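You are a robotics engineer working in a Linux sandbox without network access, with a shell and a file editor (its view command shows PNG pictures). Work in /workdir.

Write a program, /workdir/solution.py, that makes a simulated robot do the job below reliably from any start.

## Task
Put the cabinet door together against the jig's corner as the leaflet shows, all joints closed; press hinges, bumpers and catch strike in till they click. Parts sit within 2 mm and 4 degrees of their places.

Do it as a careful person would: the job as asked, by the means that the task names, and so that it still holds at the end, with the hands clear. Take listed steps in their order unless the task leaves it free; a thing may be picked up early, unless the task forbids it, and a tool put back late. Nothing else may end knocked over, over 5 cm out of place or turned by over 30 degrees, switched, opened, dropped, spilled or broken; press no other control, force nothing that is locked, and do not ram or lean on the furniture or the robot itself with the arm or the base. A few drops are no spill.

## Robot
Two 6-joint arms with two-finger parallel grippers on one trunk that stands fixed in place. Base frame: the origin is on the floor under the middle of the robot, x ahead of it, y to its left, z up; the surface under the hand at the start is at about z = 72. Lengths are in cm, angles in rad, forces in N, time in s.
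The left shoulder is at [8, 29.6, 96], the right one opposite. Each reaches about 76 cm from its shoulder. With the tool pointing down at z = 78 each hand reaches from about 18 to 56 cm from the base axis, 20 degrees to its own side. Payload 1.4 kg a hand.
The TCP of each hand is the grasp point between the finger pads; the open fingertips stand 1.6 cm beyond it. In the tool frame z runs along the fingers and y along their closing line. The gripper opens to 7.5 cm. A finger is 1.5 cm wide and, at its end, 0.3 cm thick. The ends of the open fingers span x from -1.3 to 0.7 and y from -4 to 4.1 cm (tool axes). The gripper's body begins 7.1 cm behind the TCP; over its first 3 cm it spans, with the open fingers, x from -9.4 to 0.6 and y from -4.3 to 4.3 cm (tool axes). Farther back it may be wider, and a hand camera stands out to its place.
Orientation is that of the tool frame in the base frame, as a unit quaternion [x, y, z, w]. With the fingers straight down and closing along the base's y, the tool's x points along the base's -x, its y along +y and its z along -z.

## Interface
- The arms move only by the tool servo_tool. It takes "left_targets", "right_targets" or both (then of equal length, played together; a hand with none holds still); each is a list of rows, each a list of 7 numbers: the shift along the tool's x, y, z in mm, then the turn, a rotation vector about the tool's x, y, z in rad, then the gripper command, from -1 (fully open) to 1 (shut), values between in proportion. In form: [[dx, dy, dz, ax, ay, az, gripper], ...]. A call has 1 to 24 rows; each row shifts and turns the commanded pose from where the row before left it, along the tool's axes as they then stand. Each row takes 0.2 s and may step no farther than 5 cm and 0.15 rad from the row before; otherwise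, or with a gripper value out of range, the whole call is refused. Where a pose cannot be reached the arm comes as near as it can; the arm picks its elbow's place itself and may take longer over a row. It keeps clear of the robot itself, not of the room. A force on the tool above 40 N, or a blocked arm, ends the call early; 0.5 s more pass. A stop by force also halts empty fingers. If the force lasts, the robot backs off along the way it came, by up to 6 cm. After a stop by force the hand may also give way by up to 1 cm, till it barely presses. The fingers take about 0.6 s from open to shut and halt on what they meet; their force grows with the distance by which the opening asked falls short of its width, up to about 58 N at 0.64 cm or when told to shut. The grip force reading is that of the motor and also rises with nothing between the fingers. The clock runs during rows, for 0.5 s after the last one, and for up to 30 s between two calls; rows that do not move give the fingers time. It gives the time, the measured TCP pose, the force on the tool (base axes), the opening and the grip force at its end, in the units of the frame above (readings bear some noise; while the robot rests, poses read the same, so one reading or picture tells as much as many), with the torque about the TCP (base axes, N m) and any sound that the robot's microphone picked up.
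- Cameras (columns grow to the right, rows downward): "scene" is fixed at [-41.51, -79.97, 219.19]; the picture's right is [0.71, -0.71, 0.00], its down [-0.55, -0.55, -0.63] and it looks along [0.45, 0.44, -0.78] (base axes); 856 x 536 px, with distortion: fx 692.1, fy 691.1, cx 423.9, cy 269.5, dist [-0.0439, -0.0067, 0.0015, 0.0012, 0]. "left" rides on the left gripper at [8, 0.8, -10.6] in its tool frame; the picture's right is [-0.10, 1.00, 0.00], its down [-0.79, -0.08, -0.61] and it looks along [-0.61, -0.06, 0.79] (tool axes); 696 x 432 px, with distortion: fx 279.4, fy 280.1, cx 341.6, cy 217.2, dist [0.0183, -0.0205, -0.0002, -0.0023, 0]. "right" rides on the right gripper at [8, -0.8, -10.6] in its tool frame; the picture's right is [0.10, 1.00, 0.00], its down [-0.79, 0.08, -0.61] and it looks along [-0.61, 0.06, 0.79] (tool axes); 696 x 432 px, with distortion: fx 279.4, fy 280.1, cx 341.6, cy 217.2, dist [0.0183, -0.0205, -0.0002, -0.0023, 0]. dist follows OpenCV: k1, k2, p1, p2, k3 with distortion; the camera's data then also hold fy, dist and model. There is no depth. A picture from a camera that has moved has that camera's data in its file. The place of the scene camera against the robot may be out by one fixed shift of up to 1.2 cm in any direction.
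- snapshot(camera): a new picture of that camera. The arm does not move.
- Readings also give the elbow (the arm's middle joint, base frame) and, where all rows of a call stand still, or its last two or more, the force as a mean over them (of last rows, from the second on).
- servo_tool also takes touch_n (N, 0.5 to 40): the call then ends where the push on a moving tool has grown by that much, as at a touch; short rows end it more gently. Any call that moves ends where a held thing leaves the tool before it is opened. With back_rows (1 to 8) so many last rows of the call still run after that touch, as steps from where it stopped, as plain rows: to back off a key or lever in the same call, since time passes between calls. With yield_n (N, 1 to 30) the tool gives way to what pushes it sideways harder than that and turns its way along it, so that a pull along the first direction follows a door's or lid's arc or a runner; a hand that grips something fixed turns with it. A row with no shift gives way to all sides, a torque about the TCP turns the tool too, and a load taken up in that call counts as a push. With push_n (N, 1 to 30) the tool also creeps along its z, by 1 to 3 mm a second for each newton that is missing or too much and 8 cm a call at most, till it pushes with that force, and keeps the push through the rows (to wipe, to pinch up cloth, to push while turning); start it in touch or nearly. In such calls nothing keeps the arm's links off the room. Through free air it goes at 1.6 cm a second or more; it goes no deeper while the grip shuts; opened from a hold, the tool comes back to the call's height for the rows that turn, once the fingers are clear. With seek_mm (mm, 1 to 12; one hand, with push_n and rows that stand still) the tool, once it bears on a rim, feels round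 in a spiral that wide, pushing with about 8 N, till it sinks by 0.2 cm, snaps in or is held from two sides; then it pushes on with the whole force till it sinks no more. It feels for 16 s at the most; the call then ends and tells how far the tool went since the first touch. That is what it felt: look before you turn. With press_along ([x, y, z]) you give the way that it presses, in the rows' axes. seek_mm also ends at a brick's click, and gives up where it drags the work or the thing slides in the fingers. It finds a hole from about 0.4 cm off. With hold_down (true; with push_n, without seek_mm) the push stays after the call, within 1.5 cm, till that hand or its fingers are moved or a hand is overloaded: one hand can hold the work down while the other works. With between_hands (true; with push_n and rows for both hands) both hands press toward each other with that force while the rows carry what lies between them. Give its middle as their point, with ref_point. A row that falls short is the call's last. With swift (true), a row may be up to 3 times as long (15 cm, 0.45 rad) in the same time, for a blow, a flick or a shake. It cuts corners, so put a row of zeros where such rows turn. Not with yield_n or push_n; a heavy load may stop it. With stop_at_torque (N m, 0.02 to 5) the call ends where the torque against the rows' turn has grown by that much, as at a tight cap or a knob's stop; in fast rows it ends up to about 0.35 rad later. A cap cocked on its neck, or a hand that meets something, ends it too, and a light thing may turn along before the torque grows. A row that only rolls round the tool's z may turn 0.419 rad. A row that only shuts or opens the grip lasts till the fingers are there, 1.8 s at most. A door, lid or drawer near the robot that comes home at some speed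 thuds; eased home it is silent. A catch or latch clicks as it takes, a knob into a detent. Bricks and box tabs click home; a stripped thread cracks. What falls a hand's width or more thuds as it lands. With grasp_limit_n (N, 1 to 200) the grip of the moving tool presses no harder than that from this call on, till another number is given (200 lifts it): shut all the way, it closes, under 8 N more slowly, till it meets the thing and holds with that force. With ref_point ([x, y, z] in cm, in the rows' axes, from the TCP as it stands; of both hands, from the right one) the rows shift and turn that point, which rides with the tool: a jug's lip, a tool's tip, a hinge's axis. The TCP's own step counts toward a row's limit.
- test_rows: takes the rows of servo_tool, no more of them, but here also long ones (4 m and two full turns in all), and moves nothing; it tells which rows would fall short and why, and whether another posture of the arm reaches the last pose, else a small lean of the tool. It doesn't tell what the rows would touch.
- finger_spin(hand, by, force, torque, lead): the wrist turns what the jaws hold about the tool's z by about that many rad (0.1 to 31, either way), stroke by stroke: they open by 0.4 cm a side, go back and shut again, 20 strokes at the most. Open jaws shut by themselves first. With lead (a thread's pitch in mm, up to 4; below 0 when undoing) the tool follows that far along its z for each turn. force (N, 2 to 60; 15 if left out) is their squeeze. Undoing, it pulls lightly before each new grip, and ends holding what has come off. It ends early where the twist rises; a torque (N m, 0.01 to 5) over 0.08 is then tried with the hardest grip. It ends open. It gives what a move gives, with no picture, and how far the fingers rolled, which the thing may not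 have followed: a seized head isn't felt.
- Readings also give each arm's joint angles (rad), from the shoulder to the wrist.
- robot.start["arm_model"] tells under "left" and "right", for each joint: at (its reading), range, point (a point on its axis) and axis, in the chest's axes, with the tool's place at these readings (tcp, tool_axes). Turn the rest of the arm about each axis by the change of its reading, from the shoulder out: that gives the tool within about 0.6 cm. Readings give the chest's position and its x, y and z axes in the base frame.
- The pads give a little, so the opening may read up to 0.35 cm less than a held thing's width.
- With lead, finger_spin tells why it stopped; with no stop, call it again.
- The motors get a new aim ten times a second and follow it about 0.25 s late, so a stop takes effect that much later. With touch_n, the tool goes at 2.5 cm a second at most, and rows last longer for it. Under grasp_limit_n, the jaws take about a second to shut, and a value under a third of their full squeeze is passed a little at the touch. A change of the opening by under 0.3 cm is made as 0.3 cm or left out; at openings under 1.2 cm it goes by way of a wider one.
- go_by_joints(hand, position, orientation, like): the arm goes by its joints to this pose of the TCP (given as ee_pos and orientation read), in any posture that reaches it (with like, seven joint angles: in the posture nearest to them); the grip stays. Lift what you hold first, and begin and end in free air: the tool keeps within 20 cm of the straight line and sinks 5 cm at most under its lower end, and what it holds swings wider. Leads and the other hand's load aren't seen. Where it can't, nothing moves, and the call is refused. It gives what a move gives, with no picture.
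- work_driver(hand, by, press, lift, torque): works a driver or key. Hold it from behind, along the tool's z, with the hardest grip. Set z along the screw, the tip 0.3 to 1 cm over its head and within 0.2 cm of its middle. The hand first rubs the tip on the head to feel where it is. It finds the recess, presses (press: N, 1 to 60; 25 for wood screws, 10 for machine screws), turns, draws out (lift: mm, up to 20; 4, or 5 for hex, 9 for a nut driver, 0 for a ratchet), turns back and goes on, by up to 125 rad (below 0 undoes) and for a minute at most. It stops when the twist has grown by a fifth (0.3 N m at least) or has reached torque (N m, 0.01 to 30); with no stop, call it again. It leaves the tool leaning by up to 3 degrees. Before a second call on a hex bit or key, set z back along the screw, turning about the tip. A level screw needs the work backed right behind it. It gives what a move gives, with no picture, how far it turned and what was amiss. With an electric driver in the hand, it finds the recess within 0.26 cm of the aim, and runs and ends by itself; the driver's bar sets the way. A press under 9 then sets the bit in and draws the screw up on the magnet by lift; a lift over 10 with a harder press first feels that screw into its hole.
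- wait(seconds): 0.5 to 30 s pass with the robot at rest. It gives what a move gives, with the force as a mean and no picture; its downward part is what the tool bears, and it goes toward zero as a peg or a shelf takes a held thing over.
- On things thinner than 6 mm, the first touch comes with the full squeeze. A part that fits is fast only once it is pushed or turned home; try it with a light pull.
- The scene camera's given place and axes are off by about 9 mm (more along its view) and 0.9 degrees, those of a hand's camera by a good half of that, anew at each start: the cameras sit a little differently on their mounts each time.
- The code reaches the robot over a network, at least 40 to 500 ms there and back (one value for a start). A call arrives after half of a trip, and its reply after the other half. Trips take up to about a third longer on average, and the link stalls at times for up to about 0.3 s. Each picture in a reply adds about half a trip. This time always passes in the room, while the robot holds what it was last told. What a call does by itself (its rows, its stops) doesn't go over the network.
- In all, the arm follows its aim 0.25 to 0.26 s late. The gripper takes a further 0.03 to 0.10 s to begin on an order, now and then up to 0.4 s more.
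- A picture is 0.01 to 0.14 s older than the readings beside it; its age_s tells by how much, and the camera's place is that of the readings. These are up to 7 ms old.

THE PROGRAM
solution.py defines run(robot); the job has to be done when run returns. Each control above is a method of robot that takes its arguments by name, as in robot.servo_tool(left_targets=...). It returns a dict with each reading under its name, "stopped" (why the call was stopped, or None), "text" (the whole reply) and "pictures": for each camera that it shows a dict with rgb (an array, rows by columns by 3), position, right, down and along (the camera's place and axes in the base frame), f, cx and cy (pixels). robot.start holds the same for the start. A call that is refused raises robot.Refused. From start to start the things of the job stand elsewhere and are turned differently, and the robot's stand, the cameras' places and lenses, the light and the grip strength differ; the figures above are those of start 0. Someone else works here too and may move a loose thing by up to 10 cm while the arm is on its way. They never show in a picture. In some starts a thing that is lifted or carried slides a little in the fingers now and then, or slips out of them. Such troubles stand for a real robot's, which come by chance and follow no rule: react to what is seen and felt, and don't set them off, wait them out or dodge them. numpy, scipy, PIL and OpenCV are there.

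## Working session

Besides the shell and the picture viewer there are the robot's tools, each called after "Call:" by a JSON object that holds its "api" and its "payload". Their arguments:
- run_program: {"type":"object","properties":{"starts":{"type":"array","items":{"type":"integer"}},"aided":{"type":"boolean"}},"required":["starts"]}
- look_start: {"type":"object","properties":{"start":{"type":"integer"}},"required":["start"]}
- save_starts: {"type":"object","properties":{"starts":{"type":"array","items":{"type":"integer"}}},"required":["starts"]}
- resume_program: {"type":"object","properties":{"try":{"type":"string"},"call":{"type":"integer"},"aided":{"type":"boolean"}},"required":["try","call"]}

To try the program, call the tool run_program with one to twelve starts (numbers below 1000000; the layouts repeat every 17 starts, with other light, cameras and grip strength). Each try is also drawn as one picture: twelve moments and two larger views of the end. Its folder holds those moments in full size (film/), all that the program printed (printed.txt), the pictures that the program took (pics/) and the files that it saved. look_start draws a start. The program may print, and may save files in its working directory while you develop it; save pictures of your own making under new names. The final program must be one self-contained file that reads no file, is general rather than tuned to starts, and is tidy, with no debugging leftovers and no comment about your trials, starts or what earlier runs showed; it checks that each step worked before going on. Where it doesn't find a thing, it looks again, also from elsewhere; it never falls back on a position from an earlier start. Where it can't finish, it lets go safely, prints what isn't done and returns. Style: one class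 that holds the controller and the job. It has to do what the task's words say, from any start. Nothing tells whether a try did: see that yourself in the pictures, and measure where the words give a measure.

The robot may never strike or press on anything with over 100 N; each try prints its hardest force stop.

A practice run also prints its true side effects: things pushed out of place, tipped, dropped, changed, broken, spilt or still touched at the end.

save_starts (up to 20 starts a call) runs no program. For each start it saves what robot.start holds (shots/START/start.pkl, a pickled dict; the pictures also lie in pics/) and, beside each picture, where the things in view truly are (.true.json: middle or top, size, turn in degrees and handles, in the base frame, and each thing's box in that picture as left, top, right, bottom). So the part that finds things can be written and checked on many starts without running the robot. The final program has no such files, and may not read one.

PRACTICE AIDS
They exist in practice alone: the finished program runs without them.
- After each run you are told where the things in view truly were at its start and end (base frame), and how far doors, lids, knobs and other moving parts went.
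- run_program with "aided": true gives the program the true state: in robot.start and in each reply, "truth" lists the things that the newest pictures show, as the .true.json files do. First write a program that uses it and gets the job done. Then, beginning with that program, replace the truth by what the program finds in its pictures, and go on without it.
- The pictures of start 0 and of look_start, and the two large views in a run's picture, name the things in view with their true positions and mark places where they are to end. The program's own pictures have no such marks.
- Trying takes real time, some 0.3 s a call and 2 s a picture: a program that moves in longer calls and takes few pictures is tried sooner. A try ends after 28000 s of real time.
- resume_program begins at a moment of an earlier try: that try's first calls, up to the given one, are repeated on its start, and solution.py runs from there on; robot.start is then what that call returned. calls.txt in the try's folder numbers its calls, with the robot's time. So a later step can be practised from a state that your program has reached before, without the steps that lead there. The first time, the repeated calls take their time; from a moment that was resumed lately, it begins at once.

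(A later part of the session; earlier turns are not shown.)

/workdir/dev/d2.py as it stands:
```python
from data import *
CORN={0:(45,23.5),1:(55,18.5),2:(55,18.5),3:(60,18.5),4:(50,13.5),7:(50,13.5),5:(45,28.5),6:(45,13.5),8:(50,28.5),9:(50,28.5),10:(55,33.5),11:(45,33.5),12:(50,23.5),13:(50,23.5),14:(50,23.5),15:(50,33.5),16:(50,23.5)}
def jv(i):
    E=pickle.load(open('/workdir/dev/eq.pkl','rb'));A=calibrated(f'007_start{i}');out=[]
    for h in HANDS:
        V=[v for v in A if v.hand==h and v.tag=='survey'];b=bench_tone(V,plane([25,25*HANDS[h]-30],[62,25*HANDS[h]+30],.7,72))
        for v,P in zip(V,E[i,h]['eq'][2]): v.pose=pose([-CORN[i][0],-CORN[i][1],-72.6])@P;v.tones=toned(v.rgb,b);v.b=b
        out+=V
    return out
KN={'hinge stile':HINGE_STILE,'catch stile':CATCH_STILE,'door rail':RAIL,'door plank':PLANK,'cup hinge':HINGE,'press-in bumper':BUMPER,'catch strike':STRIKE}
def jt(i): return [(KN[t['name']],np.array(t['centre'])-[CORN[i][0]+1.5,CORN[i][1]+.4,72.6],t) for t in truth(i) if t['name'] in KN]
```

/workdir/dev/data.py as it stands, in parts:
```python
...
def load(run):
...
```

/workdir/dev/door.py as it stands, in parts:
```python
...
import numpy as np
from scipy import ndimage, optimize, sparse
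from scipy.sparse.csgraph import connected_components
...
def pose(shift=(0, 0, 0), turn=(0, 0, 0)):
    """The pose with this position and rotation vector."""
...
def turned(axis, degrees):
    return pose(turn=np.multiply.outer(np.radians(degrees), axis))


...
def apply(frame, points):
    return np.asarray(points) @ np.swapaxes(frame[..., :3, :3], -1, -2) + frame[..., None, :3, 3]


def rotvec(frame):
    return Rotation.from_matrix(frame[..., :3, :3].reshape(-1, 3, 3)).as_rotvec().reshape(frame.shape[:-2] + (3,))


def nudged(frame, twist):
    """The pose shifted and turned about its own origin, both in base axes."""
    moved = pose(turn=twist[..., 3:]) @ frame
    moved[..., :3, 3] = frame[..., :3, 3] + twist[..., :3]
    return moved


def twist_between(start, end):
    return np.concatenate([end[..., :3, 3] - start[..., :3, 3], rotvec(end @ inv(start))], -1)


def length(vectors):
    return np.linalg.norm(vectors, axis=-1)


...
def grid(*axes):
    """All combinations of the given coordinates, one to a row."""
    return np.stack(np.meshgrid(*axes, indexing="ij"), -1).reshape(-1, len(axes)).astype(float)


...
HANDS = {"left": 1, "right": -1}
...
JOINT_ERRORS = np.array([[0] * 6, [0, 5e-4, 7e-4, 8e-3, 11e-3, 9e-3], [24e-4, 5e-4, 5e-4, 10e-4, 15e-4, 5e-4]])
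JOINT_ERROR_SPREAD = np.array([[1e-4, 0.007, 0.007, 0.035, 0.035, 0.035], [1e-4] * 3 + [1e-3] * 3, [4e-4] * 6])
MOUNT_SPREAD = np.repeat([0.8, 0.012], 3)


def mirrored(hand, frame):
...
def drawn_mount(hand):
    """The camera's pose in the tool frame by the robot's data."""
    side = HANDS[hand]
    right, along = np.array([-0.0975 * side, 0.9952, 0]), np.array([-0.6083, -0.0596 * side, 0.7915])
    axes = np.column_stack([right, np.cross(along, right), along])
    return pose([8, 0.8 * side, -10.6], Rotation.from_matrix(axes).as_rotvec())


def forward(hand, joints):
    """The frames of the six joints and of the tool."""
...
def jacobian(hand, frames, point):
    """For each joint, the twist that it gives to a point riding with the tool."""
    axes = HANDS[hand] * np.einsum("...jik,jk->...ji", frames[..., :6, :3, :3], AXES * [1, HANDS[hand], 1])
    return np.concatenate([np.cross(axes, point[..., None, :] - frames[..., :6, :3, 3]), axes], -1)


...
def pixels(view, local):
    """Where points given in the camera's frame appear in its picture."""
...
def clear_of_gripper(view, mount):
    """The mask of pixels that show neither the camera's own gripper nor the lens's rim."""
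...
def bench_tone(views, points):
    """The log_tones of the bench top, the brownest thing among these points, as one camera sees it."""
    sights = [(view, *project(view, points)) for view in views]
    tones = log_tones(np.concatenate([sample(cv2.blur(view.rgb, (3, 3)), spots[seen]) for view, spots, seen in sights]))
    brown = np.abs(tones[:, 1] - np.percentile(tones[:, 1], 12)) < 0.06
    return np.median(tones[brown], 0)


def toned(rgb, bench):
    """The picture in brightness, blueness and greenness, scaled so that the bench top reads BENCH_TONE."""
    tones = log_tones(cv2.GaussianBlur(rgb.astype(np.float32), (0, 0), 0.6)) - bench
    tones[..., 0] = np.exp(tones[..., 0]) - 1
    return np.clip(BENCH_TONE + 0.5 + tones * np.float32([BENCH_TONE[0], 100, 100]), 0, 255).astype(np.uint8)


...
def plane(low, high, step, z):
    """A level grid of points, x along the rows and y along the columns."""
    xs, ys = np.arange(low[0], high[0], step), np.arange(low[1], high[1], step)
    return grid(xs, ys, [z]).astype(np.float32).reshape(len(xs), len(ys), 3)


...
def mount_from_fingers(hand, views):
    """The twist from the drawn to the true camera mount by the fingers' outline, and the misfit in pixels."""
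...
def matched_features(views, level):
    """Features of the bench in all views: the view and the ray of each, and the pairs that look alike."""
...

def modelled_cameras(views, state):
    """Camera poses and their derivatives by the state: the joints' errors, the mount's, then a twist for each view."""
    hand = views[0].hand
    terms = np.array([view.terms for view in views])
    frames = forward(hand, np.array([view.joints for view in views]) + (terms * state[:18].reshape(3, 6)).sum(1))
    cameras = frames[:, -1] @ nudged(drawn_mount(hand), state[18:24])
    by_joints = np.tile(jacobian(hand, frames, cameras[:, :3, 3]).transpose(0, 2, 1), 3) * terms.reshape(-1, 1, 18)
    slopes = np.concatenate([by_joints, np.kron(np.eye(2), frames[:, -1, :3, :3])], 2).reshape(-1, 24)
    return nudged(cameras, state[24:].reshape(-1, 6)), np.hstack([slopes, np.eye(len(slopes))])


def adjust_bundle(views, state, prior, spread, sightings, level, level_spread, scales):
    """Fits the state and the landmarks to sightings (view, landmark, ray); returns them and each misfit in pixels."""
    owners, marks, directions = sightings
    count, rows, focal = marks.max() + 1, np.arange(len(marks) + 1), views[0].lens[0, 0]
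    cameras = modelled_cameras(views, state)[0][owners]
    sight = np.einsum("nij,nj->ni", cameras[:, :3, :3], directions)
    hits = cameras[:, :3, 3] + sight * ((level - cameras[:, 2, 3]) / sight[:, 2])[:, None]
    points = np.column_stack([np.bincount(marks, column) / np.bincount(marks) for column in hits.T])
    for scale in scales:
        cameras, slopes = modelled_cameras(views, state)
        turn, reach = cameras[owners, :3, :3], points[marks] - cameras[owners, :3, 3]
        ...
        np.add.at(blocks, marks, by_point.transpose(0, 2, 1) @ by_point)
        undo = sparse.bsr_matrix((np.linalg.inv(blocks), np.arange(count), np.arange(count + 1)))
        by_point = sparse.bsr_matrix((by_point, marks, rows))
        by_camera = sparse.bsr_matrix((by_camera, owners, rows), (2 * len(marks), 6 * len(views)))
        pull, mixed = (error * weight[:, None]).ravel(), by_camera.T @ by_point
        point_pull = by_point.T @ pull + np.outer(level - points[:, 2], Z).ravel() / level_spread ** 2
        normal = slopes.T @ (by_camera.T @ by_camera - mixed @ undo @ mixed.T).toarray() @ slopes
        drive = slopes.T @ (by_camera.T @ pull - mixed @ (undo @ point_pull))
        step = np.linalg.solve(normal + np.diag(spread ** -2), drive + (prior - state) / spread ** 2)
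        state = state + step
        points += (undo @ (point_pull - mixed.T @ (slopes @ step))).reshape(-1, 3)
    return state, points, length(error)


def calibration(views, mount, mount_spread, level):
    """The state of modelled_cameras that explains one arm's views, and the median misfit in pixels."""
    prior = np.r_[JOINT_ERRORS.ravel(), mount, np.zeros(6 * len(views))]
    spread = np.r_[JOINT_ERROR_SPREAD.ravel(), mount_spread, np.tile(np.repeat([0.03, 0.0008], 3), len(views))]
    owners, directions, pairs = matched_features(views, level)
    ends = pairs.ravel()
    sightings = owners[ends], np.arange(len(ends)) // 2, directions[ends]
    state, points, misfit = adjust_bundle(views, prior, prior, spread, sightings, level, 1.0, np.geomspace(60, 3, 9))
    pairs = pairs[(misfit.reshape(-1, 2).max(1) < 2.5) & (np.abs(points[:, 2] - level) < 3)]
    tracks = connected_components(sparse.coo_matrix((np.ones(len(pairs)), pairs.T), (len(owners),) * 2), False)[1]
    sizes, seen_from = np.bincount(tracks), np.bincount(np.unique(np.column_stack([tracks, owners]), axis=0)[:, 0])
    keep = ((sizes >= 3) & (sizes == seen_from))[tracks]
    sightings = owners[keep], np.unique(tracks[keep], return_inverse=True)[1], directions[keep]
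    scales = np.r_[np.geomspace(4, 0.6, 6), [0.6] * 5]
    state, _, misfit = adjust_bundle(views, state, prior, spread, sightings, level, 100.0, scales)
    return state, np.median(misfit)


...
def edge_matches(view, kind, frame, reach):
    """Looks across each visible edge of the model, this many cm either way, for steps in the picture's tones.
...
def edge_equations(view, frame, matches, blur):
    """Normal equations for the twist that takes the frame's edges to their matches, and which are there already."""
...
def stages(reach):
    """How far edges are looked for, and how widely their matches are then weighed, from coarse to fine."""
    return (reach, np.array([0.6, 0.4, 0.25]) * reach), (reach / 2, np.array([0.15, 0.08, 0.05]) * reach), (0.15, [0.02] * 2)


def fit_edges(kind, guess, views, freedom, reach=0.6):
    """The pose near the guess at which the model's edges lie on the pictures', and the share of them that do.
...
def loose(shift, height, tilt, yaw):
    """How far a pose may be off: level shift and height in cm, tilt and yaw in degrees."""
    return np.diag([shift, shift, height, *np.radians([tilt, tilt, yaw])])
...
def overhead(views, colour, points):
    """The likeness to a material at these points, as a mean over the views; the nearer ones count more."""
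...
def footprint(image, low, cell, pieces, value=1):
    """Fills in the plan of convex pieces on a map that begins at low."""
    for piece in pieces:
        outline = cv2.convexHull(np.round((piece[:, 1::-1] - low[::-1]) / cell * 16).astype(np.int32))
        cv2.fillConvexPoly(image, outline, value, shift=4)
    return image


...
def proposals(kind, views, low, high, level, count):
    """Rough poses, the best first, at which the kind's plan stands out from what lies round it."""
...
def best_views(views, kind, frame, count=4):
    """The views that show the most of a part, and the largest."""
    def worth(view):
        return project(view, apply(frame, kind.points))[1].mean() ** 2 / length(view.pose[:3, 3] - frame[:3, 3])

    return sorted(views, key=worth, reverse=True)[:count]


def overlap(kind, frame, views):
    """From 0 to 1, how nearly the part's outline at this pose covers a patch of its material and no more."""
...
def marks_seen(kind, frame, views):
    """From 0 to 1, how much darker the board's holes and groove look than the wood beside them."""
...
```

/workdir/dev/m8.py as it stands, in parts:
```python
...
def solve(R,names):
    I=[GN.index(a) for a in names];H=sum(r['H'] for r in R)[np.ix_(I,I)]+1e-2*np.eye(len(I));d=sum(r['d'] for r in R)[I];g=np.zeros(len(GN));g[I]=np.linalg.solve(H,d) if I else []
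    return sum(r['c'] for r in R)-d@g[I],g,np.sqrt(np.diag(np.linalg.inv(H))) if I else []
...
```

```bash
cd /workdir/dev; python - <<'E'
import re
p='src/20_pictures.py';s=open(p).read()
a=s.index('def modelled_cameras');b=s.index('def adjust_bundle')
s=s[:a]+'''def true_frames(hand, state, joints, terms):
    """The frames of forward by a calibration state: the joints' errors, the camera mount's, then the robot's pose."""
    return pose(state[24:27], state[27:30]) @ forward(hand, joints + (terms * state[:18].reshape(3, 6)).sum(-2))


def modelled_cameras(views, state):
    """Camera poses and their derivatives by the state, which goes on with a small twist for each view."""
    hand, terms = views[0].hand, np.array([view.terms for view in views])
    frames = true_frames(hand, state, np.array([view.joints for view in views]), terms)
    cameras = frames[:, -1] @ nudged(drawn_mount(hand), state[18:24])
    by_joints = np.tile(jacobian(hand, frames, cameras[:, :3, 3]).transpose(0, 2, 1), 3) * terms.reshape(-1, 1, 18)
    by_base = [carried(state[24:27], camera[:3, 3]) for camera in cameras]
    slopes = np.concatenate([by_joints, np.kron(np.eye(2), frames[:, -1, :3, :3]), by_base], 2).reshape(-1, 30)
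    return nudged(cameras, state[30:].reshape(-1, 6)), np.hstack([slopes, np.eye(len(slopes))])


'''+s[b:]
s=s.replace('''returns them and each misfit in pixels."""
    owners, marks''','''
    Returns them, the state's information matrix and each sighting's misfit in pixels.
    """
    owners, marks''').replace('''(view, landmark, ray); 
''','''(view, landmark, ray).

''')
s=s.replace('''        step = np.linalg.solve(normal + np.diag(spread ** -2), drive + (prior - state) / spread ** 2)
''','''        normal += np.diag(spread ** -2)
        step = np.linalg.solve(normal, drive + (prior - state) / spread ** 2)
''').replace("    return state, points, length(error)","    return state, points, normal, length(error)")
a=s.index('def calibration')
s=s[:a]+'''def calibration(views, mount, level):
    """The state of modelled_cameras that explains how the bench looks in one arm's views, and its information matrix."""
    prior = np.r_[JOINT_ERRORS.ravel(), mount, np.zeros(6 + 6 * len(views))]
    spread = np.r_[JOINT_ERROR_SPREAD.ravel(), np.repeat([0.015, 0.0007, 1e-5, 1e-6], 3), np.tile(VIEW_SPREAD, len(views))]
    owners, directions, pairs = matched_features(views, level)
    ends = pairs.ravel()
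    sightings = owners[ends], np.arange(len(ends)) // 2, directions[ends]
    state, points, _, misfit = adjust_bundle(views, prior, prior, spread, sightings, level, 1.0, np.geomspace(60, 3, 9))
    pairs = pairs[(misfit.reshape(-1, 2).max(1) < 2.5) & (np.abs(points[:, 2] - level) < 3)]
    tracks = connected_components(sparse.coo_matrix((np.ones(len(pairs)), pairs.T), (len(owners),) * 2), False)[1]
    sizes, seen_from = np.bincount(tracks), np.bincount(np.unique(np.column_stack([tracks, owners]), axis=0)[:, 0])
    keep = ((sizes >= 3) & (sizes == seen_from))[tracks]
    sightings = owners[keep], np.unique(tracks[keep], return_inverse=True)[1], directions[keep]
    scales = np.r_[np.geomspace(4, 0.6, 6), [0.6] * 5]
    state, _, information, _ = adjust_bundle(views, state, prior, spread, sightings, level, 100.0, scales)
    information[24:30] = information[:, 24:30] = 0
    return state, information
'''
open(p,'w').write(s)
p='src/10_robot.py';s=open(p).read()
s=s.replace("MOUNT_SPREAD = np.repeat([0.8, 0.012], 3)\n","MOUNT_SPREAD = np.repeat([0.8, 0.012], 3)\nVIEW_SPREAD = np.repeat([0.03, 0.0008], 3)\n")
open(p,'w').write(s)
p='src/00_head.py';s=open(p).read()
s=s.replace('''def length(vectors)''','''def carried(start, end):
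    """The matrix that turns a twist about one point into the same twist about another."""
    return np.block([[np.eye(3), np.cross(end - start, np.eye(3))], [np.zeros((3, 3)), np.eye(3)]])


def length(vectors)''')
open(p,'w').write(s)
p='src/25_fit.py';s=open(p).read()
s+='''

def registration(views, prior, information, things):
    """The calibration state that also puts the edges of things (kind, pose, freedom) where the views show them."""
    ends = np.cumsum([len(prior)] + [len(freedom) for _, _, freedom in things])
    information = linalg.block_diag(information, np.eye(ends[-1] - ends[0]))
    state = prior = np.r_[prior, np.zeros(ends[-1] - ends[0])]
    columns = np.eye(len(state))
    for span, blurs in stages(0.5):
        matches = {}
        for blur in blurs:
            cameras, slopes = modelled_cameras(views, state[:ends[0]])
            normal, drive = information.copy(), information @ (prior - state)
            for (i, view), (j, (kind, guess, freedom)) in itertools.product(enumerate(views), enumerate(things)):
                own = freedom.T @ columns[ends[j]:ends[j + 1]]
                view.pose, frame = cameras[i], nudged(guess, own @ state)
                if (i, j) not in matches:
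                    matches[i, j] = edge_matches(view, kind, frame, span)
                square, pull, _ = edge_equations(view, frame, matches[i, j], blur)
                rows = own - carried(view.pose[:3, 3], frame[:3, 3]) @ slopes[6 * i:6 * i + 6] @ columns[:ends[0]]
                normal += rows.T @ square @ rows
                drive += rows.T @ pull
            state = state + np.linalg.solve(normal, drive)
    return state[:ends[0]]
'''
open(p,'w').write(s)
p='src/00_head.py';s=open(p).read()
s=s.replace("from scipy import ndimage, optimize, sparse","from scipy import linalg, ndimage, optimize, sparse")
open(p,'w').write(s)
E
sh build.sh; python - <<'E'
import sys; sys.path.insert(0,'/workdir/dev')
from door import *
a=np.array([1.,2,3]);b=np.array([4.,0,1]);tw=np.array([0,0,0,.001,.002,-.001])
print(carried(a,b)@tw, np.cross(tw[3:],b-a))
E
cat > g1.py <<'E'
from data import *
out={}
for i in map(int,sys.argv[1:]):
    V=load(f'007_start{i}')
    for h in HANDS:
        t=time.time();m,e=mount_from_fingers(h,[v for v in V if v.hand==h and v.tag=='finger' and v.opening>3]);M=nudged(drawn_mount(h),m)
        S=[v for v in V if v.hand==h and v.tag=='survey']
        for v in S: v.clear=clear_of_gripper(v,M);v.pose=forward(h,v.joints)[-1]@M
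        x,inf=calibration(S,m,73.)
        for v,P in zip(S,modelled_cameras(S,x)[0]): v.pose=P
        b=bench_tone(S,plane([25,25*HANDS[h]-30],[62,25*HANDS[h]+30],.7,72))
        for v in S: v.tones=toned(v.rgb,b)
        pickle.dump((S,x,inf),open(f'/workdir/dev/cache/s{i}{h}.pkl','wb'));print(i,h,time.time()-t)
E
mkdir -p cache; python g1.py 0 1 2 3 4 5 > o1.txt 2>&1 & python g1.py 6 7 8 9 10 11 > o2.txt 2>&1; wait; tail -3 o1.txt o2.txt; df -h /workdir | tail -1
```

```text
[-0.006 -0.001 -0.008  0.001  0.002 -0.001] [-0.006 -0.001 -0.008]
/dev/vda        252G  2.8G   79G   4% /tail: option used in invalid context -- 3
```

```bash
cd /workdir/dev; cat o1.txt | head -3; cat > g2.py <<'E'
from d2 import *
def find_jig(views):
    points=plane([5,-45],[80,60],.3,72.6);likely=overhead(views,PLATE,points);best=(-1,)
    for heading in range(-44,45,2):
        frame=turned(Z,heading);low=np.full(2,-24.)
        inside=footprint(np.zeros((160,160),np.float32),low,.3,[apply(frame,box((-13.25,13.25),(-15.25,15.25),(0,0)))])
        band=cv2.dilate(inside,np.ones((3,3)),iterations=5)-inside
        sc=cv2.matchTemplate(np.pad(likely,80),inside/inside.sum()-band/band.sum(),cv2.TM_CCORR)[:-1,:-1]
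        if sc.max()>best[0]: best=(sc.max(),pose(points[np.unravel_index(sc.argmax(),sc.shape)])@frame@pose([13.25,15.25,0]))
    return best
if __name__=='__main__':
  for i in map(int,sys.argv[1:]):
    for h in HANDS:
        S,x,inf=pickle.load(open(f'cache/s{i}{h}.pkl','rb'));t=time.time()
        sc,g=find_jig(S);t1=time.time()
        f,sh=fit_edges(JIG,g,S,loose(1.5,1,1,3),1.2);f2,sh2=fit_edges(JIG,f,S,loose(1,.5,1,2),.5)
        print(i,h,'%.2f %.2f %.2f'%(sc,sh,sh2),g[:3,3]-[CORN[i][0]+1.5,CORN[i][1]+.4,72.6],twist_between(g,f2),twist_between(f,f2)[:3],'%.1f %.1f'%(t1-t,time.time()-t1))
        pickle.dump(f2,open(f'cache/j{i}{h}.pkl','wb'))
E
python g2.py 0 1 2 3 4 5 > o1.txt 2>&1 & python g2.py 6 7 8 9 10 11 > o2.txt 2>&1; wait; cat o1.txt o2.txt
```

```text
0 left 5.648552894592285
0 right 5.584524631500244
1 left 5.239993572235107
0 left 0.76 0.52 0.60 [-0.95 -0.55 -0.  ] [0.15  0.709 0.747 0.025 0.007 0.006] [-0.138  0.212  0.137] 0.6 0.3
0 right 0.87 0.81 0.85 [-0.65  0.35 -0.  ] [0.034 0.294 0.005 0.012 0.003 0.014] [-0.021  0.164  0.006] 0.6 0.3
1 left 0.65 0.53 0.68 [-0.15  0.85 -0.  ] [ 0.642  0.278  0.049  0.013 -0.045  0.015] [ 0.408 -0.126 -0.298] 0.5 0.3
1 right 0.84 0.59 0.87 [-1.65  0.25 -0.  ] [ 0.623  0.748 -0.38   0.009  0.003  0.005] [-0.024  0.429 -0.136] 0.6 0.3
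2 left 0.78 0.57 0.70 [-0.69   1.303 -0.   ] [ 0.693 -0.381  0.538  0.011 -0.051 -0.017] [ 0.329 -0.204  0.009] 0.5 0.3
2 right 0.74 0.81 0.81 [-0.45 -0.35 -0.  ] [ 0.048 -0.256  0.59   0.003 -0.006 -0.013] [ 0.039 -0.016 -0.064] 0.5 0.3
3 left 0.73 0.93 0.93 [-0.65 -0.05 -0.  ] [ 0.127  0.427 -0.019  0.006  0.006  0.005] [ 0.031 -0.017 -0.014] 0.5 0.2
3 right 0.81 0.62 0.64 [-2.15 -0.35 -0.  ] [ 0.312  0.271  0.429 -0.001 -0.055 -0.004] [-0.002 -0.     0.028] 0.5 0.3
4 left 0.70 0.66 0.66 [-0.25  0.15 -0.  ] [ 0.595  0.655  0.376  0.019 -0.006  0.012] [ 0.064  0.018 -0.061] 0.4 0.2
4 right 0.84 0.52 0.59 [ 0.05 -0.75 -0.  ] [ 0.232  0.136  0.658 -0.003 -0.063 -0.012] [-0.005  0.116 -0.142] 0.5 0.3
5 left 0.82 0.47 0.57 [ 1.75 -0.75 -0.  ] [ 0.515  0.225 -0.181  0.006  0.017 -0.014] [ 0.194 -0.158 -0.548] 0.4 0.2
5 right 0.85 0.72 0.73 [ 0.25 -0.45 -0.  ] [ 0.456  0.503 -0.158  0.008  0.004  0.002] [ 0.035  0.128 -0.068] 0.4 0.2
6 left 0.71 0.83 0.83 [ 0.25 -0.15 -0.  ] [ 0.295  0.46  -0.207  0.005  0.007  0.003] [-0.    -0.     0.001] 0.4 0.3
6 right 0.88 0.82 0.82 [-1.85 -0.15 -0.  ] [ 0.161  0.256 -0.197  0.007  0.01   0.007] [-0.003  0.006 -0.015] 0.5 0.3
7 left 0.63 0.61 0.61 [-0.55  0.15 -0.  ] [ 0.257  0.587  0.576  0.017 -0.009  0.011] [ 0.013  0.037 -0.02 ] 0.5 0.3
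7 right 0.83 0.43 0.50 [-0.25 -0.15 -0.  ] [ 0.778  0.415  0.122  0.023 -0.025 -0.012] [0.002 0.21  0.007] 0.5 0.3
8 left 0.50 0.51 0.61 [ 0.05  0.45 -0.  ] [-0.064  0.781  0.852  0.01  -0.054  0.019] [-0.001 -0.047 -0.103] 0.5 0.3
8 right 0.64 0.63 0.65 [-1.75 -0.45 -0.  ] [ 0.237 -0.103  0.269  0.01   0.003 -0.001] [ 0.118 -0.02  -0.141] 0.5 0.3
9 left 0.83 0.92 0.92 [-2.05 -0.15 -0.  ] [ 0.218  0.265 -0.081  0.003  0.01   0.003] [-0.002  0.     0.001] 0.5 0.3
9 right 0.88 0.80 0.79 [-0.85  0.15 -0.  ] [-0.077 -0.071  0.278  0.008  0.003  0.005] [ 0.045  0.021 -0.082] 0.5 0.3
10 left 0.81 0.95 0.95 [-1.05 -0.05 -0.  ] [ 0.308  0.346 -0.322  0.006  0.006  0.008] [ 0.001  0.    -0.001] 0.5 0.3
10 right 0.84 0.77 0.77 [ 1.05 -0.65 -0.  ] [ 0.211  0.516  0.066  0.015 -0.006  0.003] [ 0.005  0.047 -0.016] 0.4 0.3
11 left 0.82 0.61 0.63 [ 0.55 -0.35 -0.  ] [ 0.245 -0.202  0.558 -0.002 -0.036 -0.011] [-0.01  -0.027  0.012] 0.6 0.3
11 right 0.80 0.64 0.72 [ 0.474 -1.422 -0.   ] [-0.139  1.054 -0.305  0.006  0.015  0.028] [-0.073  0.381 -0.282] 0.5 0.3
```

```bash
cd /workdir/dev; cat > g2.py <<'E'
from d2 import *
def find_jig(views):
    best=(-1,)
    for level in (71.8,72.6,73.4):
      points=plane([5,-45],[80,60],.3,level);likely=np.pad(overhead(views,PLATE,points),80)
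      for heading in range(-30,31,2):
        frame=turned(Z,heading)@pose([13.25,15.25,0]);low=np.full(2,-24.)
        inside=footprint(np.zeros((161,161),np.float32),low,.3,[apply(frame,box((-26.5,0),(-30.5,0),(0,0)))])
        footprint(inside,low,.3,[apply(frame,s) for s in STRIPS],0)
        band=cv2.dilate(inside,np.ones((3,3)),iterations=4)-inside
        sc=cv2.matchTemplate(likely,inside/inside.sum()-band/band.sum(),cv2.TM_CCORR)
        if sc.max()>best[0]: best=(sc.max(),pose(points[np.unravel_index(sc.argmax(),sc.shape)])@frame)
    return best
if __name__=='__main__':
  for i in map(int,sys.argv[1:]):
    for h in HANDS:
        S,x,inf=pickle.load(open(f'cache/s{i}{h}.pkl','rb'));t=time.time()
        sc,g=find_jig(S);t1=time.time()
        F=[fit_edges(JIG,pose(d)@g,S,loose(1,.6,0,2),.8) for d in grid([-.4,.4],[-.4,.4],[-.4,.4])];f,sh=max(F,key=lambda p:p[1])
        x[24:30]=np.r_[inv(f)[:3,3],rotvec(inv(f))];inf[24:30,24:30]=np.diag(np.repeat([1,.015],3)**-2)
        x=registration(S,x,inf,[(JIG,np.eye(4),np.zeros((0,6)))]);f2=inv(pose(x[24:27],x[27:30]))
        sh2=fit_edges(JIG,np.eye(4),S,loose(0,0,0,0),.2)[1]
        print(i,h,'%.2f %.2f %.2f'%(sc,sh,sh2),np.round([p[1] for p in F],2),g[:3,3]-[CORN[i][0]+1.5,CORN[i][1]+.4,72.6],twist_between(g,f2),twist_between(f,f2)[:3],'%.1f %.1f'%(t1-t,time.time()-t1))
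        pickle.dump((x,[v.pose for v in S]),open(f'cache/j{i}{h}.pkl','wb'))
E
python g2.py 0 1 2 3 4 5 > o1.txt 2>&1 & python g2.py 6 7 8 9 10 11 > o2.txt 2>&1; wait; cat o1.txt o2.txt
```

```text
0 left 0.79 0.88 0.91 [0.88 0.6  0.88 0.88 0.88 0.43 0.88 0.54] [-0.95 -0.55 -0.  ] [ 0.164  0.196 -0.322  0.001  0.014 -0.006] [ 0.084 -0.008 -0.123] 1.1 1.6
0 right 0.90 0.80 0.88 [0.7  0.72 0.8  0.37 0.43 0.55 0.78 0.45] [-0.35  0.35 -0.  ] [-0.326  0.254  0.122  0.011  0.006  0.013] [-0.124 -0.016  0.295] 1.2 1.6
1 left 0.71 0.89 0.94 [0.89 0.6  0.89 0.89 0.89 0.42 0.89 0.52] [ 0.75  0.55 -0.8 ] [-0.239  0.4   -0.166  0.007  0.014  0.011] [-0.03   0.073  0.047] 1.1 1.5
1 right 0.90 0.86 0.87 [0.64 0.85 0.85 0.84 0.61 0.55 0.86 0.33] [-0.75  1.15 -0.8 ] [-0.374 -0.227  0.574  0.01   0.006  0.005] [-0.129 -0.08   0.293] 1.3 1.7
2 left 0.82 0.90 0.90 [0.61 0.61 0.66 0.89 0.89 0.61 0.89 0.9 ] [ 0.15 -0.05 -0.8 ] [-0.158  0.758  0.397  0.004  0.008  0.012] [-0.036  0.027  0.123] 1.1 1.6
2 right 0.78 0.81 0.82 [0.41 0.56 0.51 0.42 0.58 0.46 0.81 0.42] [-0.75 -0.65  0.8 ] [ 0.308  0.035 -0.155  0.003 -0.005 -0.012] [-0.076  0.007  0.152] 1.3 1.5
3 left 0.75 0.93 0.96 [0.92 0.6  0.92 0.92 0.93 0.41 0.93 0.44] [-0.35 -0.05 -0.  ] [-0.145  0.379 -0.023  0.004  0.005  0.003] [-0.011 -0.009  0.071] 1.1 1.6
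3 right 0.85 0.83 0.87 [0.47 0.83 0.32 0.62 0.68 0.83 0.83 0.63] [-1.85  0.25 -0.8 ] [-0.277 -0.254  0.715  0.013  0.004  0.002] [-0.125 -0.039  0.303] 1.2 1.7
4 left 0.75 0.89 0.94 [0.88 0.59 0.88 0.87 0.89 0.48 0.89 0.58] [ 0.35 -0.45 -0.8 ] [ 0.066  0.636 -0.045  0.004  0.017  0.003] [ 0.126  0.029 -0.174] 1.0 1.6
4 right 0.87 0.87 0.88 [0.74 0.59 0.87 0.4  0.71 0.49 0.87 0.4 ] [ 0.05 -0.45 -0.  ] [ 0.215 -0.035 -0.131  0.002  0.001 -0.01 ] [-0.003  0.01   0.19 ] 1.2 1.8
5 left 0.85 0.89 0.92 [0.89 0.45 0.89 0.59 0.58 0.45 0.58 0.57] [ 2.05 -0.45 -0.  ] [-0.264  0.015 -0.166 -0.001  0.     0.003] [ 0.017 -0.023  0.056] 1.2 1.5
5 right 0.88 0.76 0.79 [0.45 0.74 0.45 0.76 0.64 0.56 0.64 0.58] [ 0.85  0.45 -0.8 ] [-0.11  -0.408  0.602  0.006  0.007 -0.001] [-0.026 -0.059  0.11 ] 1.1 1.4
6 left 0.74 0.81 0.85 [0.81 0.47 0.81 0.66 0.81 0.36 0.81 0.46] [ 0.55 -0.15 -0.  ] [ 0.026  0.405 -0.295  0.005  0.008  0.002] [ 0.052 -0.033 -0.077] 1.1 1.5
6 right 0.91 0.79 0.84 [0.58 0.55 0.79 0.49 0.34 0.55 0.47 0.46] [-1.55 -0.15 -0.  ] [-0.147  0.247 -0.181  0.006  0.01   0.007] [-0.004  0.019  0.034] 1.0 1.5
7 left 0.65 0.88 0.91 [0.88 0.44 0.88 0.53 0.46 0.44 0.46 0.54] [-0.25  0.15 -0.  ] [-0.05   0.012 -0.594  0.005  0.014  0.002] [ 0.033  0.085 -0.168] 1.1 1.6
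7 right 0.90 0.77 0.84 [0.66 0.77 0.77 0.77 0.54 0.49 0.77 0.49] [ 0.65  0.45 -0.8 ] [-0.385  0.041  0.258  0.004  0.011  0.006] [-0.047 -0.05   0.112] 1.0 1.7
8 left 0.52 0.88 0.92 [0.88 0.25 0.88 0.88 0.42 0.44 0.58 0.37] [ 0.35  0.75 -0.  ] [-0.286  0.325 -0.285  0.005  0.009  0.011] [ 0.009  0.026 -0.123] 1.1 1.7
8 right 0.66 0.68 0.70 [0.66 0.59 0.66 0.4  0.64 0.46 0.68 0.36] [-1.45 -0.15 -0.  ] [ 0.062 -0.127 -0.129  0.001  0.011 -0.004] [ 0.04  -0.034 -0.217] 1.1 1.6
9 left 0.85 0.90 0.92 [0.9  0.55 0.9  0.9  0.9  0.39 0.9  0.66] [-1.75 -0.15 -0.  ] [-0.096  0.252 -0.074  0.002  0.01   0.002] [ 0.038 -0.007 -0.033] 1.3 1.9
9 right 0.91 0.82 0.82 [0.45 0.71 0.82 0.38 0.67 0.53 0.82 0.39] [-0.85  0.15 -0.  ] [-0.085 -0.072  0.321  0.007  0.002  0.004] [-0.043 -0.022  0.191] 1.2 1.5
10 left 0.84 0.93 0.97 [0.92 0.27 0.92 0.85 0.93 0.44 0.93 0.47] [-0.75  0.25 -0.  ] [ 0.049  0.003 -0.275  0.005  0.006  0.007] [ 0.019 -0.012  0.103] 1.0 1.7
10 right 0.86 0.80 0.82 [0.55 0.79 0.8  0.58 0.6  0.5  0.79 0.29] [ 1.65  0.55 -0.8 ] [-0.378 -0.624  0.75   0.007 -0.004 -0.   ] [-0.103 -0.057  0.249] 1.1 1.6
11 left 0.85 0.88 0.89 [0.88 0.37 0.88 0.4  0.55 0.51 0.56 0.45] [ 1.074 -0.822 -0.   ] [-0.254  0.222 -0.465  0.001  0.008  0.024] [ 0.037 -0.001 -0.068] 1.1 1.7
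11 right 0.83 0.68 0.72 [0.55 0.58 0.68 0.54 0.43 0.55 0.53 0.42] [ 0.25 -0.65 -0.  ] [ 0.06   0.246 -0.408  0.003  0.017 -0.007] [ 0.016 -0.043 -0.142] 1.3 1.5
```

```bash
cd /workdir/dev; cat > g3.py <<'E'
from d2 import *
def lv(i):
    A={}
    for h in HANDS:
        S,x,inf=pickle.load(open(f'/workdir/dev/cache/s{i}{h}.pkl','rb'));x,P=pickle.load(open(f'/workdir/dev/cache/j{i}{h}.pkl','rb'))
        for v,p in zip(S,P): v.pose=p
        A[h]=S,x,inf
    return A
low,high=np.array([-28,-67.]),np.array([20,31.])
if __name__=='__main__':
  for i in map(int,sys.argv[1:]):
    A=lv(i);V=A['left'][0]+A['right'][0];T=jt(i);print('== layout',i)
    for kind,n,lev,fr in((HINGE_STILE,3,BENCH,loose(.6,0,0,3)),(CATCH_STILE,3,BENCH,loose(.6,0,0,3)),(RAIL,5,BENCH,loose(.6,0,0,5)),(PLANK,5,.2,loose(.6,.4,8,3)),(BLOCK,4,BENCH,loose(.6,0,0,3))):
        t0=time.time();P=proposals(kind,V,low,high,lev,n);t1=time.time();out=[]
        for g in P:
            S=best_views(V,kind,g,5);R=[]
            for flip in (0,180):
                f,sh=fit_edges(kind,g@turned(Z,flip),S,fr,.8);R.append((marks_seen(kind,f,best_views(V,kind,g,8)) if len(kind.marks) else 0,sh,f))
            R.sort(key=lambda r:-r[0]);m,sh,f=R[0];o=overlap(kind,f,S);c=f[:3,3]
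            d=min([(length((c-cc)[:2]),k.name,tuple(c-cc),t['yaw'],t['tilt']) for k,cc,t in T])
            out.append((o*sh,'%s %.2f %.2f m%.2f/%.2f'%(d[1][:7]+'(%.2f,%.2f,%.2f y%.1f t%d/%d)'%(*d[2],(np.degrees(np.arctan2(f[1,0],f[0,0]))-d[3])%360,np.degrees(np.arccos(f[2,2].clip(0,1))),d[4]) if d[0]<2.5 else '(%.1f,%.1f)'%tuple(c[:2]),sh,o,m,R[1][0])))
        print(kind.name,'%.1f'%(time.time()-t0),' | '.join(s for _,s in sorted(out,reverse=True)[:4 if kind is PLANK else 3 if kind is RAIL else 2]))
E
python g3.py 0 1 2 3 4 5 > o1.txt 2>&1 & python g3.py 6 7 8 9 10 11 > o2.txt 2>&1; wait; cat o1.txt o2.txt
```

```text
== layout 0
hinge stile 1.6 hinge s(-0.18,-0.17,0.05 y90.0 t0/0) 0.84 0.74 m0.81/0.30 | catch s(-0.18,-0.09,0.05 y269.5 t0/0) 0.57 0.72 m0.11/0.03
catch stile 1.6 catch s(-0.18,-0.08,0.05 y89.5 t0/0) 0.88 0.72 m0.96/0.07 | hinge s(-0.17,-0.17,0.05 y270.0 t0/0) 0.74 0.74 m0.43/0.12
rail 1.6 rail(-0.13,-0.26,0.05 y89.5 t0/0) 0.83 0.75 m0.98/0.37 | rail(-0.35,-0.41,0.05 y90.2 t0/0) 0.66 0.70 m0.77/0.37 | (-7.2,4.5) 0.61 0.67 m0.95/0.37
plank 1.4 plank(-0.30,-0.02,0.29 y269.6 t0/0) 0.96 0.90 m0.00/0.00 | plank(-0.28,-0.04,0.14 y269.8 t0/0) 0.94 0.91 m0.00/0.00 | plank(-0.20,0.00,0.09 y89.8 t0/0) 0.85 0.84 m0.00/0.00 | (-11.8,-43.7) 0.54 0.66 m0.00/0.00
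block 1.3 hinge s(-0.27,1.30,-0.00 y89.8 t0/0) 0.62 0.73 m0.00/0.00 | rail(-0.52,1.00,-0.00 y179.8 t0/0) 0.48 0.71 m0.00/0.00
== layout 1
hinge stile 1.8 hinge s(-0.20,-0.19,0.05 y89.2 t0/0) 0.71 0.68 m0.88/0.37 | catch s(-0.21,-0.09,0.05 y269.7 t0/0) 0.62 0.78 m0.26/0.07
catch stile 1.7 catch s(-0.20,-0.09,0.05 y89.6 t0/0) 0.93 0.78 m0.97/0.12 | hinge s(-0.19,-0.21,0.05 y269.1 t0/0) 0.64 0.68 m0.41/0.28
rail 1.5 rail(-0.12,-0.07,0.05 y90.1 t0/0) 0.89 0.86 m0.86/0.37 | rail(-0.38,-0.20,0.05 y270.4 t0/0) 0.67 0.78 m0.37/0.27 | (-6.4,6.5) 0.53 0.79 m0.94/0.52
plank 1.4 plank(-0.25,0.04,0.32 y90.1 t13/15) 0.97 0.88 m0.00/0.00 | plank(-0.23,-0.07,0.20 y270.0 t0/0) 0.85 0.93 m0.00/0.00 | plank(-0.26,-0.08,0.24 y89.9 t1/0) 0.79 0.95 m0.00/0.00 | (-12.5,-36.2) 0.62 0.80 m0.00/0.00
block 1.2 hinge s(-0.08,1.43,-0.00 y89.3 t0/0) 0.65 0.68 m0.00/0.00 | rail(-0.54,0.95,-0.00 y183.8 t0/0) 0.54 0.74 m0.00/0.00
== layout 2
hinge stile 1.6 hinge s(-0.07,-0.09,0.05 y89.5 t0/0) 0.90 0.70 m0.87/0.19 | catch s(-0.12,-0.10,0.05 y269.9 t0/0) 0.66 0.74 m0.28/0.14
catch stile 1.6 catch s(-0.12,-0.10,0.05 y89.9 t0/0) 0.91 0.74 m0.98/0.21 | hinge s(-0.12,-0.09,0.05 y269.5 t0/0) 0.80 0.70 m0.30/0.10
rail 1.4 rail(-0.03,-0.04,0.05 y89.8 t0/0) 0.82 0.80 m0.81/0.37 | rail(-0.39,-0.27,0.05 y89.3 t0/0) 0.83 0.70 m0.82/0.37 | (-21.2,8.6) 0.54 0.73 m0.30/0.21
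plank 1.4 plank(-0.21,-0.02,0.08 y269.8 t0/0) 0.97 0.93 m0.00/0.00 | plank(-0.24,-0.05,0.09 y90.7 t0/0) 0.94 0.94 m0.00/0.00 | plank(-0.12,-0.12,0.04 y90.0 t0/0) 0.90 0.97 m0.00/0.00 | (-13.2,-35.2) 0.60 0.77 m0.00/0.00
block 1.1 hinge s(-0.01,-1.64,-0.00 y268.8 t0/0) 0.79 0.59 m0.00/0.00 | rail(-0.36,-1.30,-0.00 y359.6 t0/0) 0.55 0.65 m0.00/0.00
== layout 3
hinge stile 1.5 catch s(-0.22,-0.18,0.05 y270.3 t0/0) 0.66 0.79 m0.31/0.08 | hinge s(-0.19,-0.15,0.05 y89.8 t0/0) 0.66 0.73 m0.80/0.29
catch stile 1.6 catch s(-0.19,-0.18,0.05 y90.3 t0/0) 0.90 0.80 m0.95/0.15 | hinge s(-0.19,-0.15,0.05 y269.8 t0/0) 0.58 0.72 m0.29/0.21
rail 1.6 rail(-0.15,-0.36,0.05 y89.2 t0/0) 0.77 0.79 m0.94/0.37 | (-21.7,6.7) 0.61 0.74 m0.54/0.13 | rail(-0.46,-0.22,0.05 y89.4 t0/0) 0.59 0.76 m0.55/0.37
plank 1.5 plank(-0.29,-0.00,0.30 y269.5 t1/0) 0.94 0.92 m0.00/0.00 | plank(-0.35,-0.07,0.25 y90.2 t0/0) 0.89 0.93 m0.00/0.00 | plank(-0.36,-0.08,0.05 y270.9 t5/5) 0.83 0.88 m0.00/0.00 | (-9.6,-43.4) 0.60 0.77 m0.00/0.00
block 1.3 (-0.0,-11.4) 0.78 0.36 m0.00/0.00 | (-0.1,-14.5) 0.73 0.32 m0.00/0.00
== layout 4
hinge stile 1.8 hinge s(-0.15,0.00,0.05 y89.9 t0/0) 0.98 0.72 m0.93/0.23 | catch s(-0.26,-0.10,0.05 y89.8 t0/0) 0.68 0.79 m0.16/0.16
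catch stile 1.5 catch s(-0.26,-0.11,0.05 y89.9 t0/0) 0.97 0.79 m0.96/0.28 | hinge s(-0.15,0.00,0.05 y270.0 t0/0) 0.87 0.72 m0.44/0.11
rail 1.5 rail(-0.13,-0.08,0.05 y89.5 t0/0) 0.87 0.86 m0.94/0.19 | rail(-0.25,-0.08,0.05 y90.3 t0/0) 0.56 0.83 m0.94/0.55 | (-21.7,8.1) 0.66 0.67 m0.65/0.22
plank 1.5 plank(-0.32,-0.04,0.08 y269.8 t4/4) 0.99 0.93 m0.00/0.00 | plank(-0.21,-0.12,0.04 y270.2 t0/0) 0.98 0.93 m0.00/0.00 | plank(-0.26,-0.04,0.11 y269.8 t1/0) 0.98 0.92 m0.00/0.00 | (-11.9,-35.9) 0.59 0.73 m0.00/0.00
block 1.1 (-16.0,15.0) 0.62 0.65 m0.00/0.00 | rail(-0.32,-1.49,-0.00 y359.6 t0/0) 0.55 0.68 m0.00/0.00
== layout 5
hinge stile 1.5 hinge s(-0.16,-0.13,0.05 y90.1 t0/0) 0.81 0.75 m0.92/0.28 | catch s(-0.17,-0.07,0.05 y269.5 t0/0) 0.60 0.78 m0.33/0.10
catch stile 1.4 catch s(-0.15,-0.07,0.05 y89.5 t0/0) 0.84 0.78 m0.88/0.14 | hinge s(-0.17,-0.12,0.05 y270.1 t0/0) 0.69 0.75 m0.41/0.10
rail 1.3 rail(-0.13,-0.48,0.05 y88.1 t0/0) 0.64 0.74 m0.88/0.37 | rail(-0.41,-0.44,0.05 y89.6 t0/0) 0.64 0.70 m0.37/0.11 | hinge s(-0.50,-0.43,0.05 y0.1 t0/0) 0.56 0.72 m0.70/0.37
plank 1.4 plank(-0.20,-0.13,0.15 y90.3 t0/0) 0.83 0.91 m0.00/0.00 | plank(-0.21,-0.10,0.18 y90.1 t0/0) 0.83 0.90 m0.00/0.00 | plank(-0.25,0.07,-0.00 y89.3 t13/22) 0.78 0.82 m0.00/0.00 | (-11.0,-44.5) 0.59 0.77 m0.00/0.00
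block 1.1 hinge s(-0.14,1.43,-0.00 y269.4 t0/0) 0.59 0.75 m0.00/0.00 | rail(-0.34,0.84,-0.00 y3.8 t0/0) 0.50 0.72 m0.00/0.00
== layout 6
hinge stile 1.4 hinge s(-0.16,-0.13,0.05 y89.8 t0/0) 0.89 0.62 m0.95/0.26 | catch s(-0.24,-0.12,0.05 y269.4 t0/0) 0.64 0.60 m0.20/0.13
catch stile 1.6 catch s(-0.24,-0.12,0.05 y89.4 t0/0) 0.96 0.60 m0.97/0.24 | hinge s(-0.19,-0.13,0.05 y269.8 t0/0) 0.80 0.62 m0.23/0.10
rail 1.4 rail(-0.18,-0.13,0.05 y89.3 t0/0) 0.92 0.74 m0.84/0.30 | rail(-0.30,-0.13,0.05 y90.1 t0/0) 0.89 0.76 m0.37/0.11 | (-6.6,6.5) 0.52 0.69 m0.96/0.65
plank 1.4 plank(-0.22,-0.07,0.08 y269.8 t1/0) 0.98 0.91 m0.00/0.00 | plank(-0.17,-0.11,0.06 y269.8 t0/0) 0.95 0.93 m0.00/0.00 | plank(-0.21,-0.11,0.10 y89.8 t0/0) 0.98 0.85 m0.00/0.00 | (-19.8,-36.7) 0.64 0.69 m0.00/0.00
block 1.1 (-8.1,16.9) 0.66 0.61 m0.00/0.00 | rail(-0.51,-1.43,-0.00 y359.3 t0/0) 0.48 0.61 m0.00/0.00
== layout 7
hinge stile 1.8 hinge s(-0.19,-0.10,0.05 y90.0 t0/0) 0.90 0.69 m0.91/0.24 | catch s(-0.23,-0.10,0.05 y269.6 t0/0) 0.62 0.81 m0.34/0.04
catch stile 1.8 catch s(-0.22,-0.10,0.05 y89.6 t0/0) 0.92 0.81 m0.97/0.05 | hinge s(-0.19,-0.10,0.05 y270.0 t0/0) 0.80 0.69 m0.42/0.13
rail 1.4 rail(-0.09,-0.12,0.05 y89.5 t0/0) 0.95 0.85 m0.82/0.21 | rail(-0.29,-0.09,0.05 y270.1 t0/0) 0.69 0.83 m0.37/0.30 | (-6.3,7.6) 0.49 0.84 m0.32/0.30
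plank 1.4 plank(-0.22,0.03,0.21 y90.2 t1/0) 0.99 0.89 m0.00/0.00 | plank(-0.19,-0.04,0.14 y269.8 t1/0) 0.90 0.93 m0.00/0.00 | plank(-0.22,-0.02,0.14 y270.5 t0/0) 0.88 0.94 m0.00/0.00 | (-13.1,-35.2) 0.54 0.73 m0.00/0.00
block 1.1 hinge s(-0.25,1.39,-0.00 y89.8 t0/0) 0.63 0.74 m0.00/0.00 | (-6.7,5.8) 0.48 0.77 m0.00/0.00
== layout 8
hinge stile 1.6 hinge s(-0.21,-0.10,0.05 y89.8 t0/0) 0.94 0.78 m0.87/0.22 | catch s(-0.17,-0.14,0.05 y270.0 t0/0) 0.66 0.84 m0.24/0.11
catch stile 1.6 catch s(-0.17,-0.14,0.05 y90.0 t0/0) 0.94 0.84 m0.89/0.17 | hinge s(-0.25,-0.10,0.05 y269.8 t0/0) 0.85 0.78 m0.45/0.07
rail 1.5 rail(-0.25,-0.19,0.05 y89.8 t0/0) 0.77 0.80 m0.73/0.37 | (-7.3,8.4) 0.60 0.78 m0.20/0.02 | (-1.6,15.3) 0.51 0.71 m0.73/0.37
plank 1.4 plank(-0.32,-0.07,0.17 y89.9 t0/0) 0.91 0.93 m0.00/0.00 | plank(-0.32,0.01,0.17 y89.3 t1/0) 0.87 0.96 m0.00/0.00 | plank(-0.30,-0.03,0.12 y269.6 t0/0) 0.82 0.96 m0.00/0.00 | (-11.0,-44.6) 0.55 0.78 m0.00/0.00
block 1.1 (0.1,-7.7) 0.51 0.47 m0.00/0.00 | (0.2,-17.3) 0.48 0.49 m0.00/0.00
== layout 9
hinge stile 1.5 hinge s(-0.13,-0.15,0.05 y90.0 t0/0) 0.95 0.70 m0.85/0.29 | catch s(-0.12,-0.07,0.05 y270.0 t0/0) 0.67 0.68 m0.23/0.06
catch stile 1.7 catch s(-0.12,-0.07,0.05 y90.0 t0/0) 0.96 0.69 m0.94/0.11 | hinge s(-0.16,-0.16,0.05 y270.0 t0/0) 0.84 0.70 m0.43/0.08
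rail 1.6 rail(-0.13,-0.20,0.05 y89.7 t0/0) 0.87 0.73 m0.94/0.37 | (-21.9,6.6) 0.53 0.74 m0.11/0.04 | hinge s(-0.34,-0.43,0.05 y0.3 t0/0) 0.48 0.68 m0.67/0.37
plank 1.6 plank(-0.24,-0.05,0.14 y90.0 t0/0) 0.93 0.92 m0.00/0.00 | plank(-0.17,-0.09,0.11 y89.5 t0/0) 0.86 0.93 m0.00/0.00 | plank(-0.20,-0.05,0.12 y89.8 t0/0) 0.89 0.90 m0.00/0.00 | (-10.9,-50.8) 0.58 0.74 m0.00/0.00
block 1.2 hinge s(-0.29,1.38,-0.00 y269.9 t0/0) 0.61 0.74 m0.00/0.00 | (-18.3,13.0) 0.63 0.61 m0.00/0.00
== layout 10
hinge stile 1.7 hinge s(-0.12,-0.16,0.05 y89.0 t0/0) 0.90 0.64 m0.83/0.28 | catch s(-0.16,-0.05,0.05 y89.8 t0/0) 0.61 0.78 m0.13/0.12
catch stile 1.6 catch s(-0.16,-0.04,0.05 y89.9 t0/0) 0.87 0.78 m0.87/0.20 | hinge s(-0.13,-0.16,0.05 y269.0 t0/0) 0.79 0.64 m0.53/0.08
rail 1.3 rail(-0.03,-0.20,0.05 y89.5 t0/0) 0.79 0.70 m0.81/0.37 | rail(-0.32,-0.31,0.05 y89.3 t0/0) 0.72 0.67 m0.90/0.37 | (-6.1,6.7) 0.56 0.79 m0.61/0.37
plank 1.3 plank(-0.22,0.03,0.21 y269.7 t0/0) 0.90 0.89 m0.00/0.00 | plank(-0.21,0.02,0.24 y270.2 t0/0) 0.84 0.92 m0.00/0.00 | plank(-0.25,-0.02,0.25 y90.6 t0/0) 0.79 0.89 m0.00/0.00 | (-14.1,-35.7) 0.57 0.77 m0.00/0.00
block 1.1 hinge s(-0.07,1.47,-0.00 y88.9 t0/0) 0.70 0.77 m0.00/0.00 | (0.1,-24.0) 0.72 0.39 m0.00/0.00
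== layout 11
hinge stile 1.5 hinge s(-0.33,-0.14,0.05 y90.5 t0/0) 0.95 0.68 m0.82/0.33 | catch s(-0.23,-0.07,0.05 y90.1 t0/0) 0.66 0.87 m0.08/0.08
catch stile 1.6 catch s(-0.23,-0.07,0.05 y90.1 t0/0) 0.96 0.87 m0.90/0.13 | hinge s(-0.35,-0.14,0.05 y270.5 t0/0) 0.84 0.68 m0.45/0.08
rail 1.3 rail(-0.18,-0.14,0.05 y89.9 t0/0) 0.90 0.70 m0.83/0.37 | rail(-0.37,-0.30,0.05 y89.6 t0/0) 0.70 0.63 m0.79/0.37 | (-5.5,8.8) 0.56 0.76 m0.41/0.37
plank 1.4 plank(-0.18,-0.09,0.09 y90.3 t10/12) 0.96 0.93 m0.00/0.00 | plank(-0.16,-0.12,0.04 y90.2 t0/0) 0.87 0.83 m0.00/0.00 | plank(-0.18,-0.09,0.07 y270.2 t0/0) 0.83 0.85 m0.00/0.00 | (-11.1,-34.7) 0.54 0.69 m0.00/0.00
block 1.2 hinge s(-0.37,1.45,-0.00 y270.0 t0/0) 0.73 0.75 m0.00/0.00 | (-5.9,10.1) 0.50 0.73 m0.00/0.00
```

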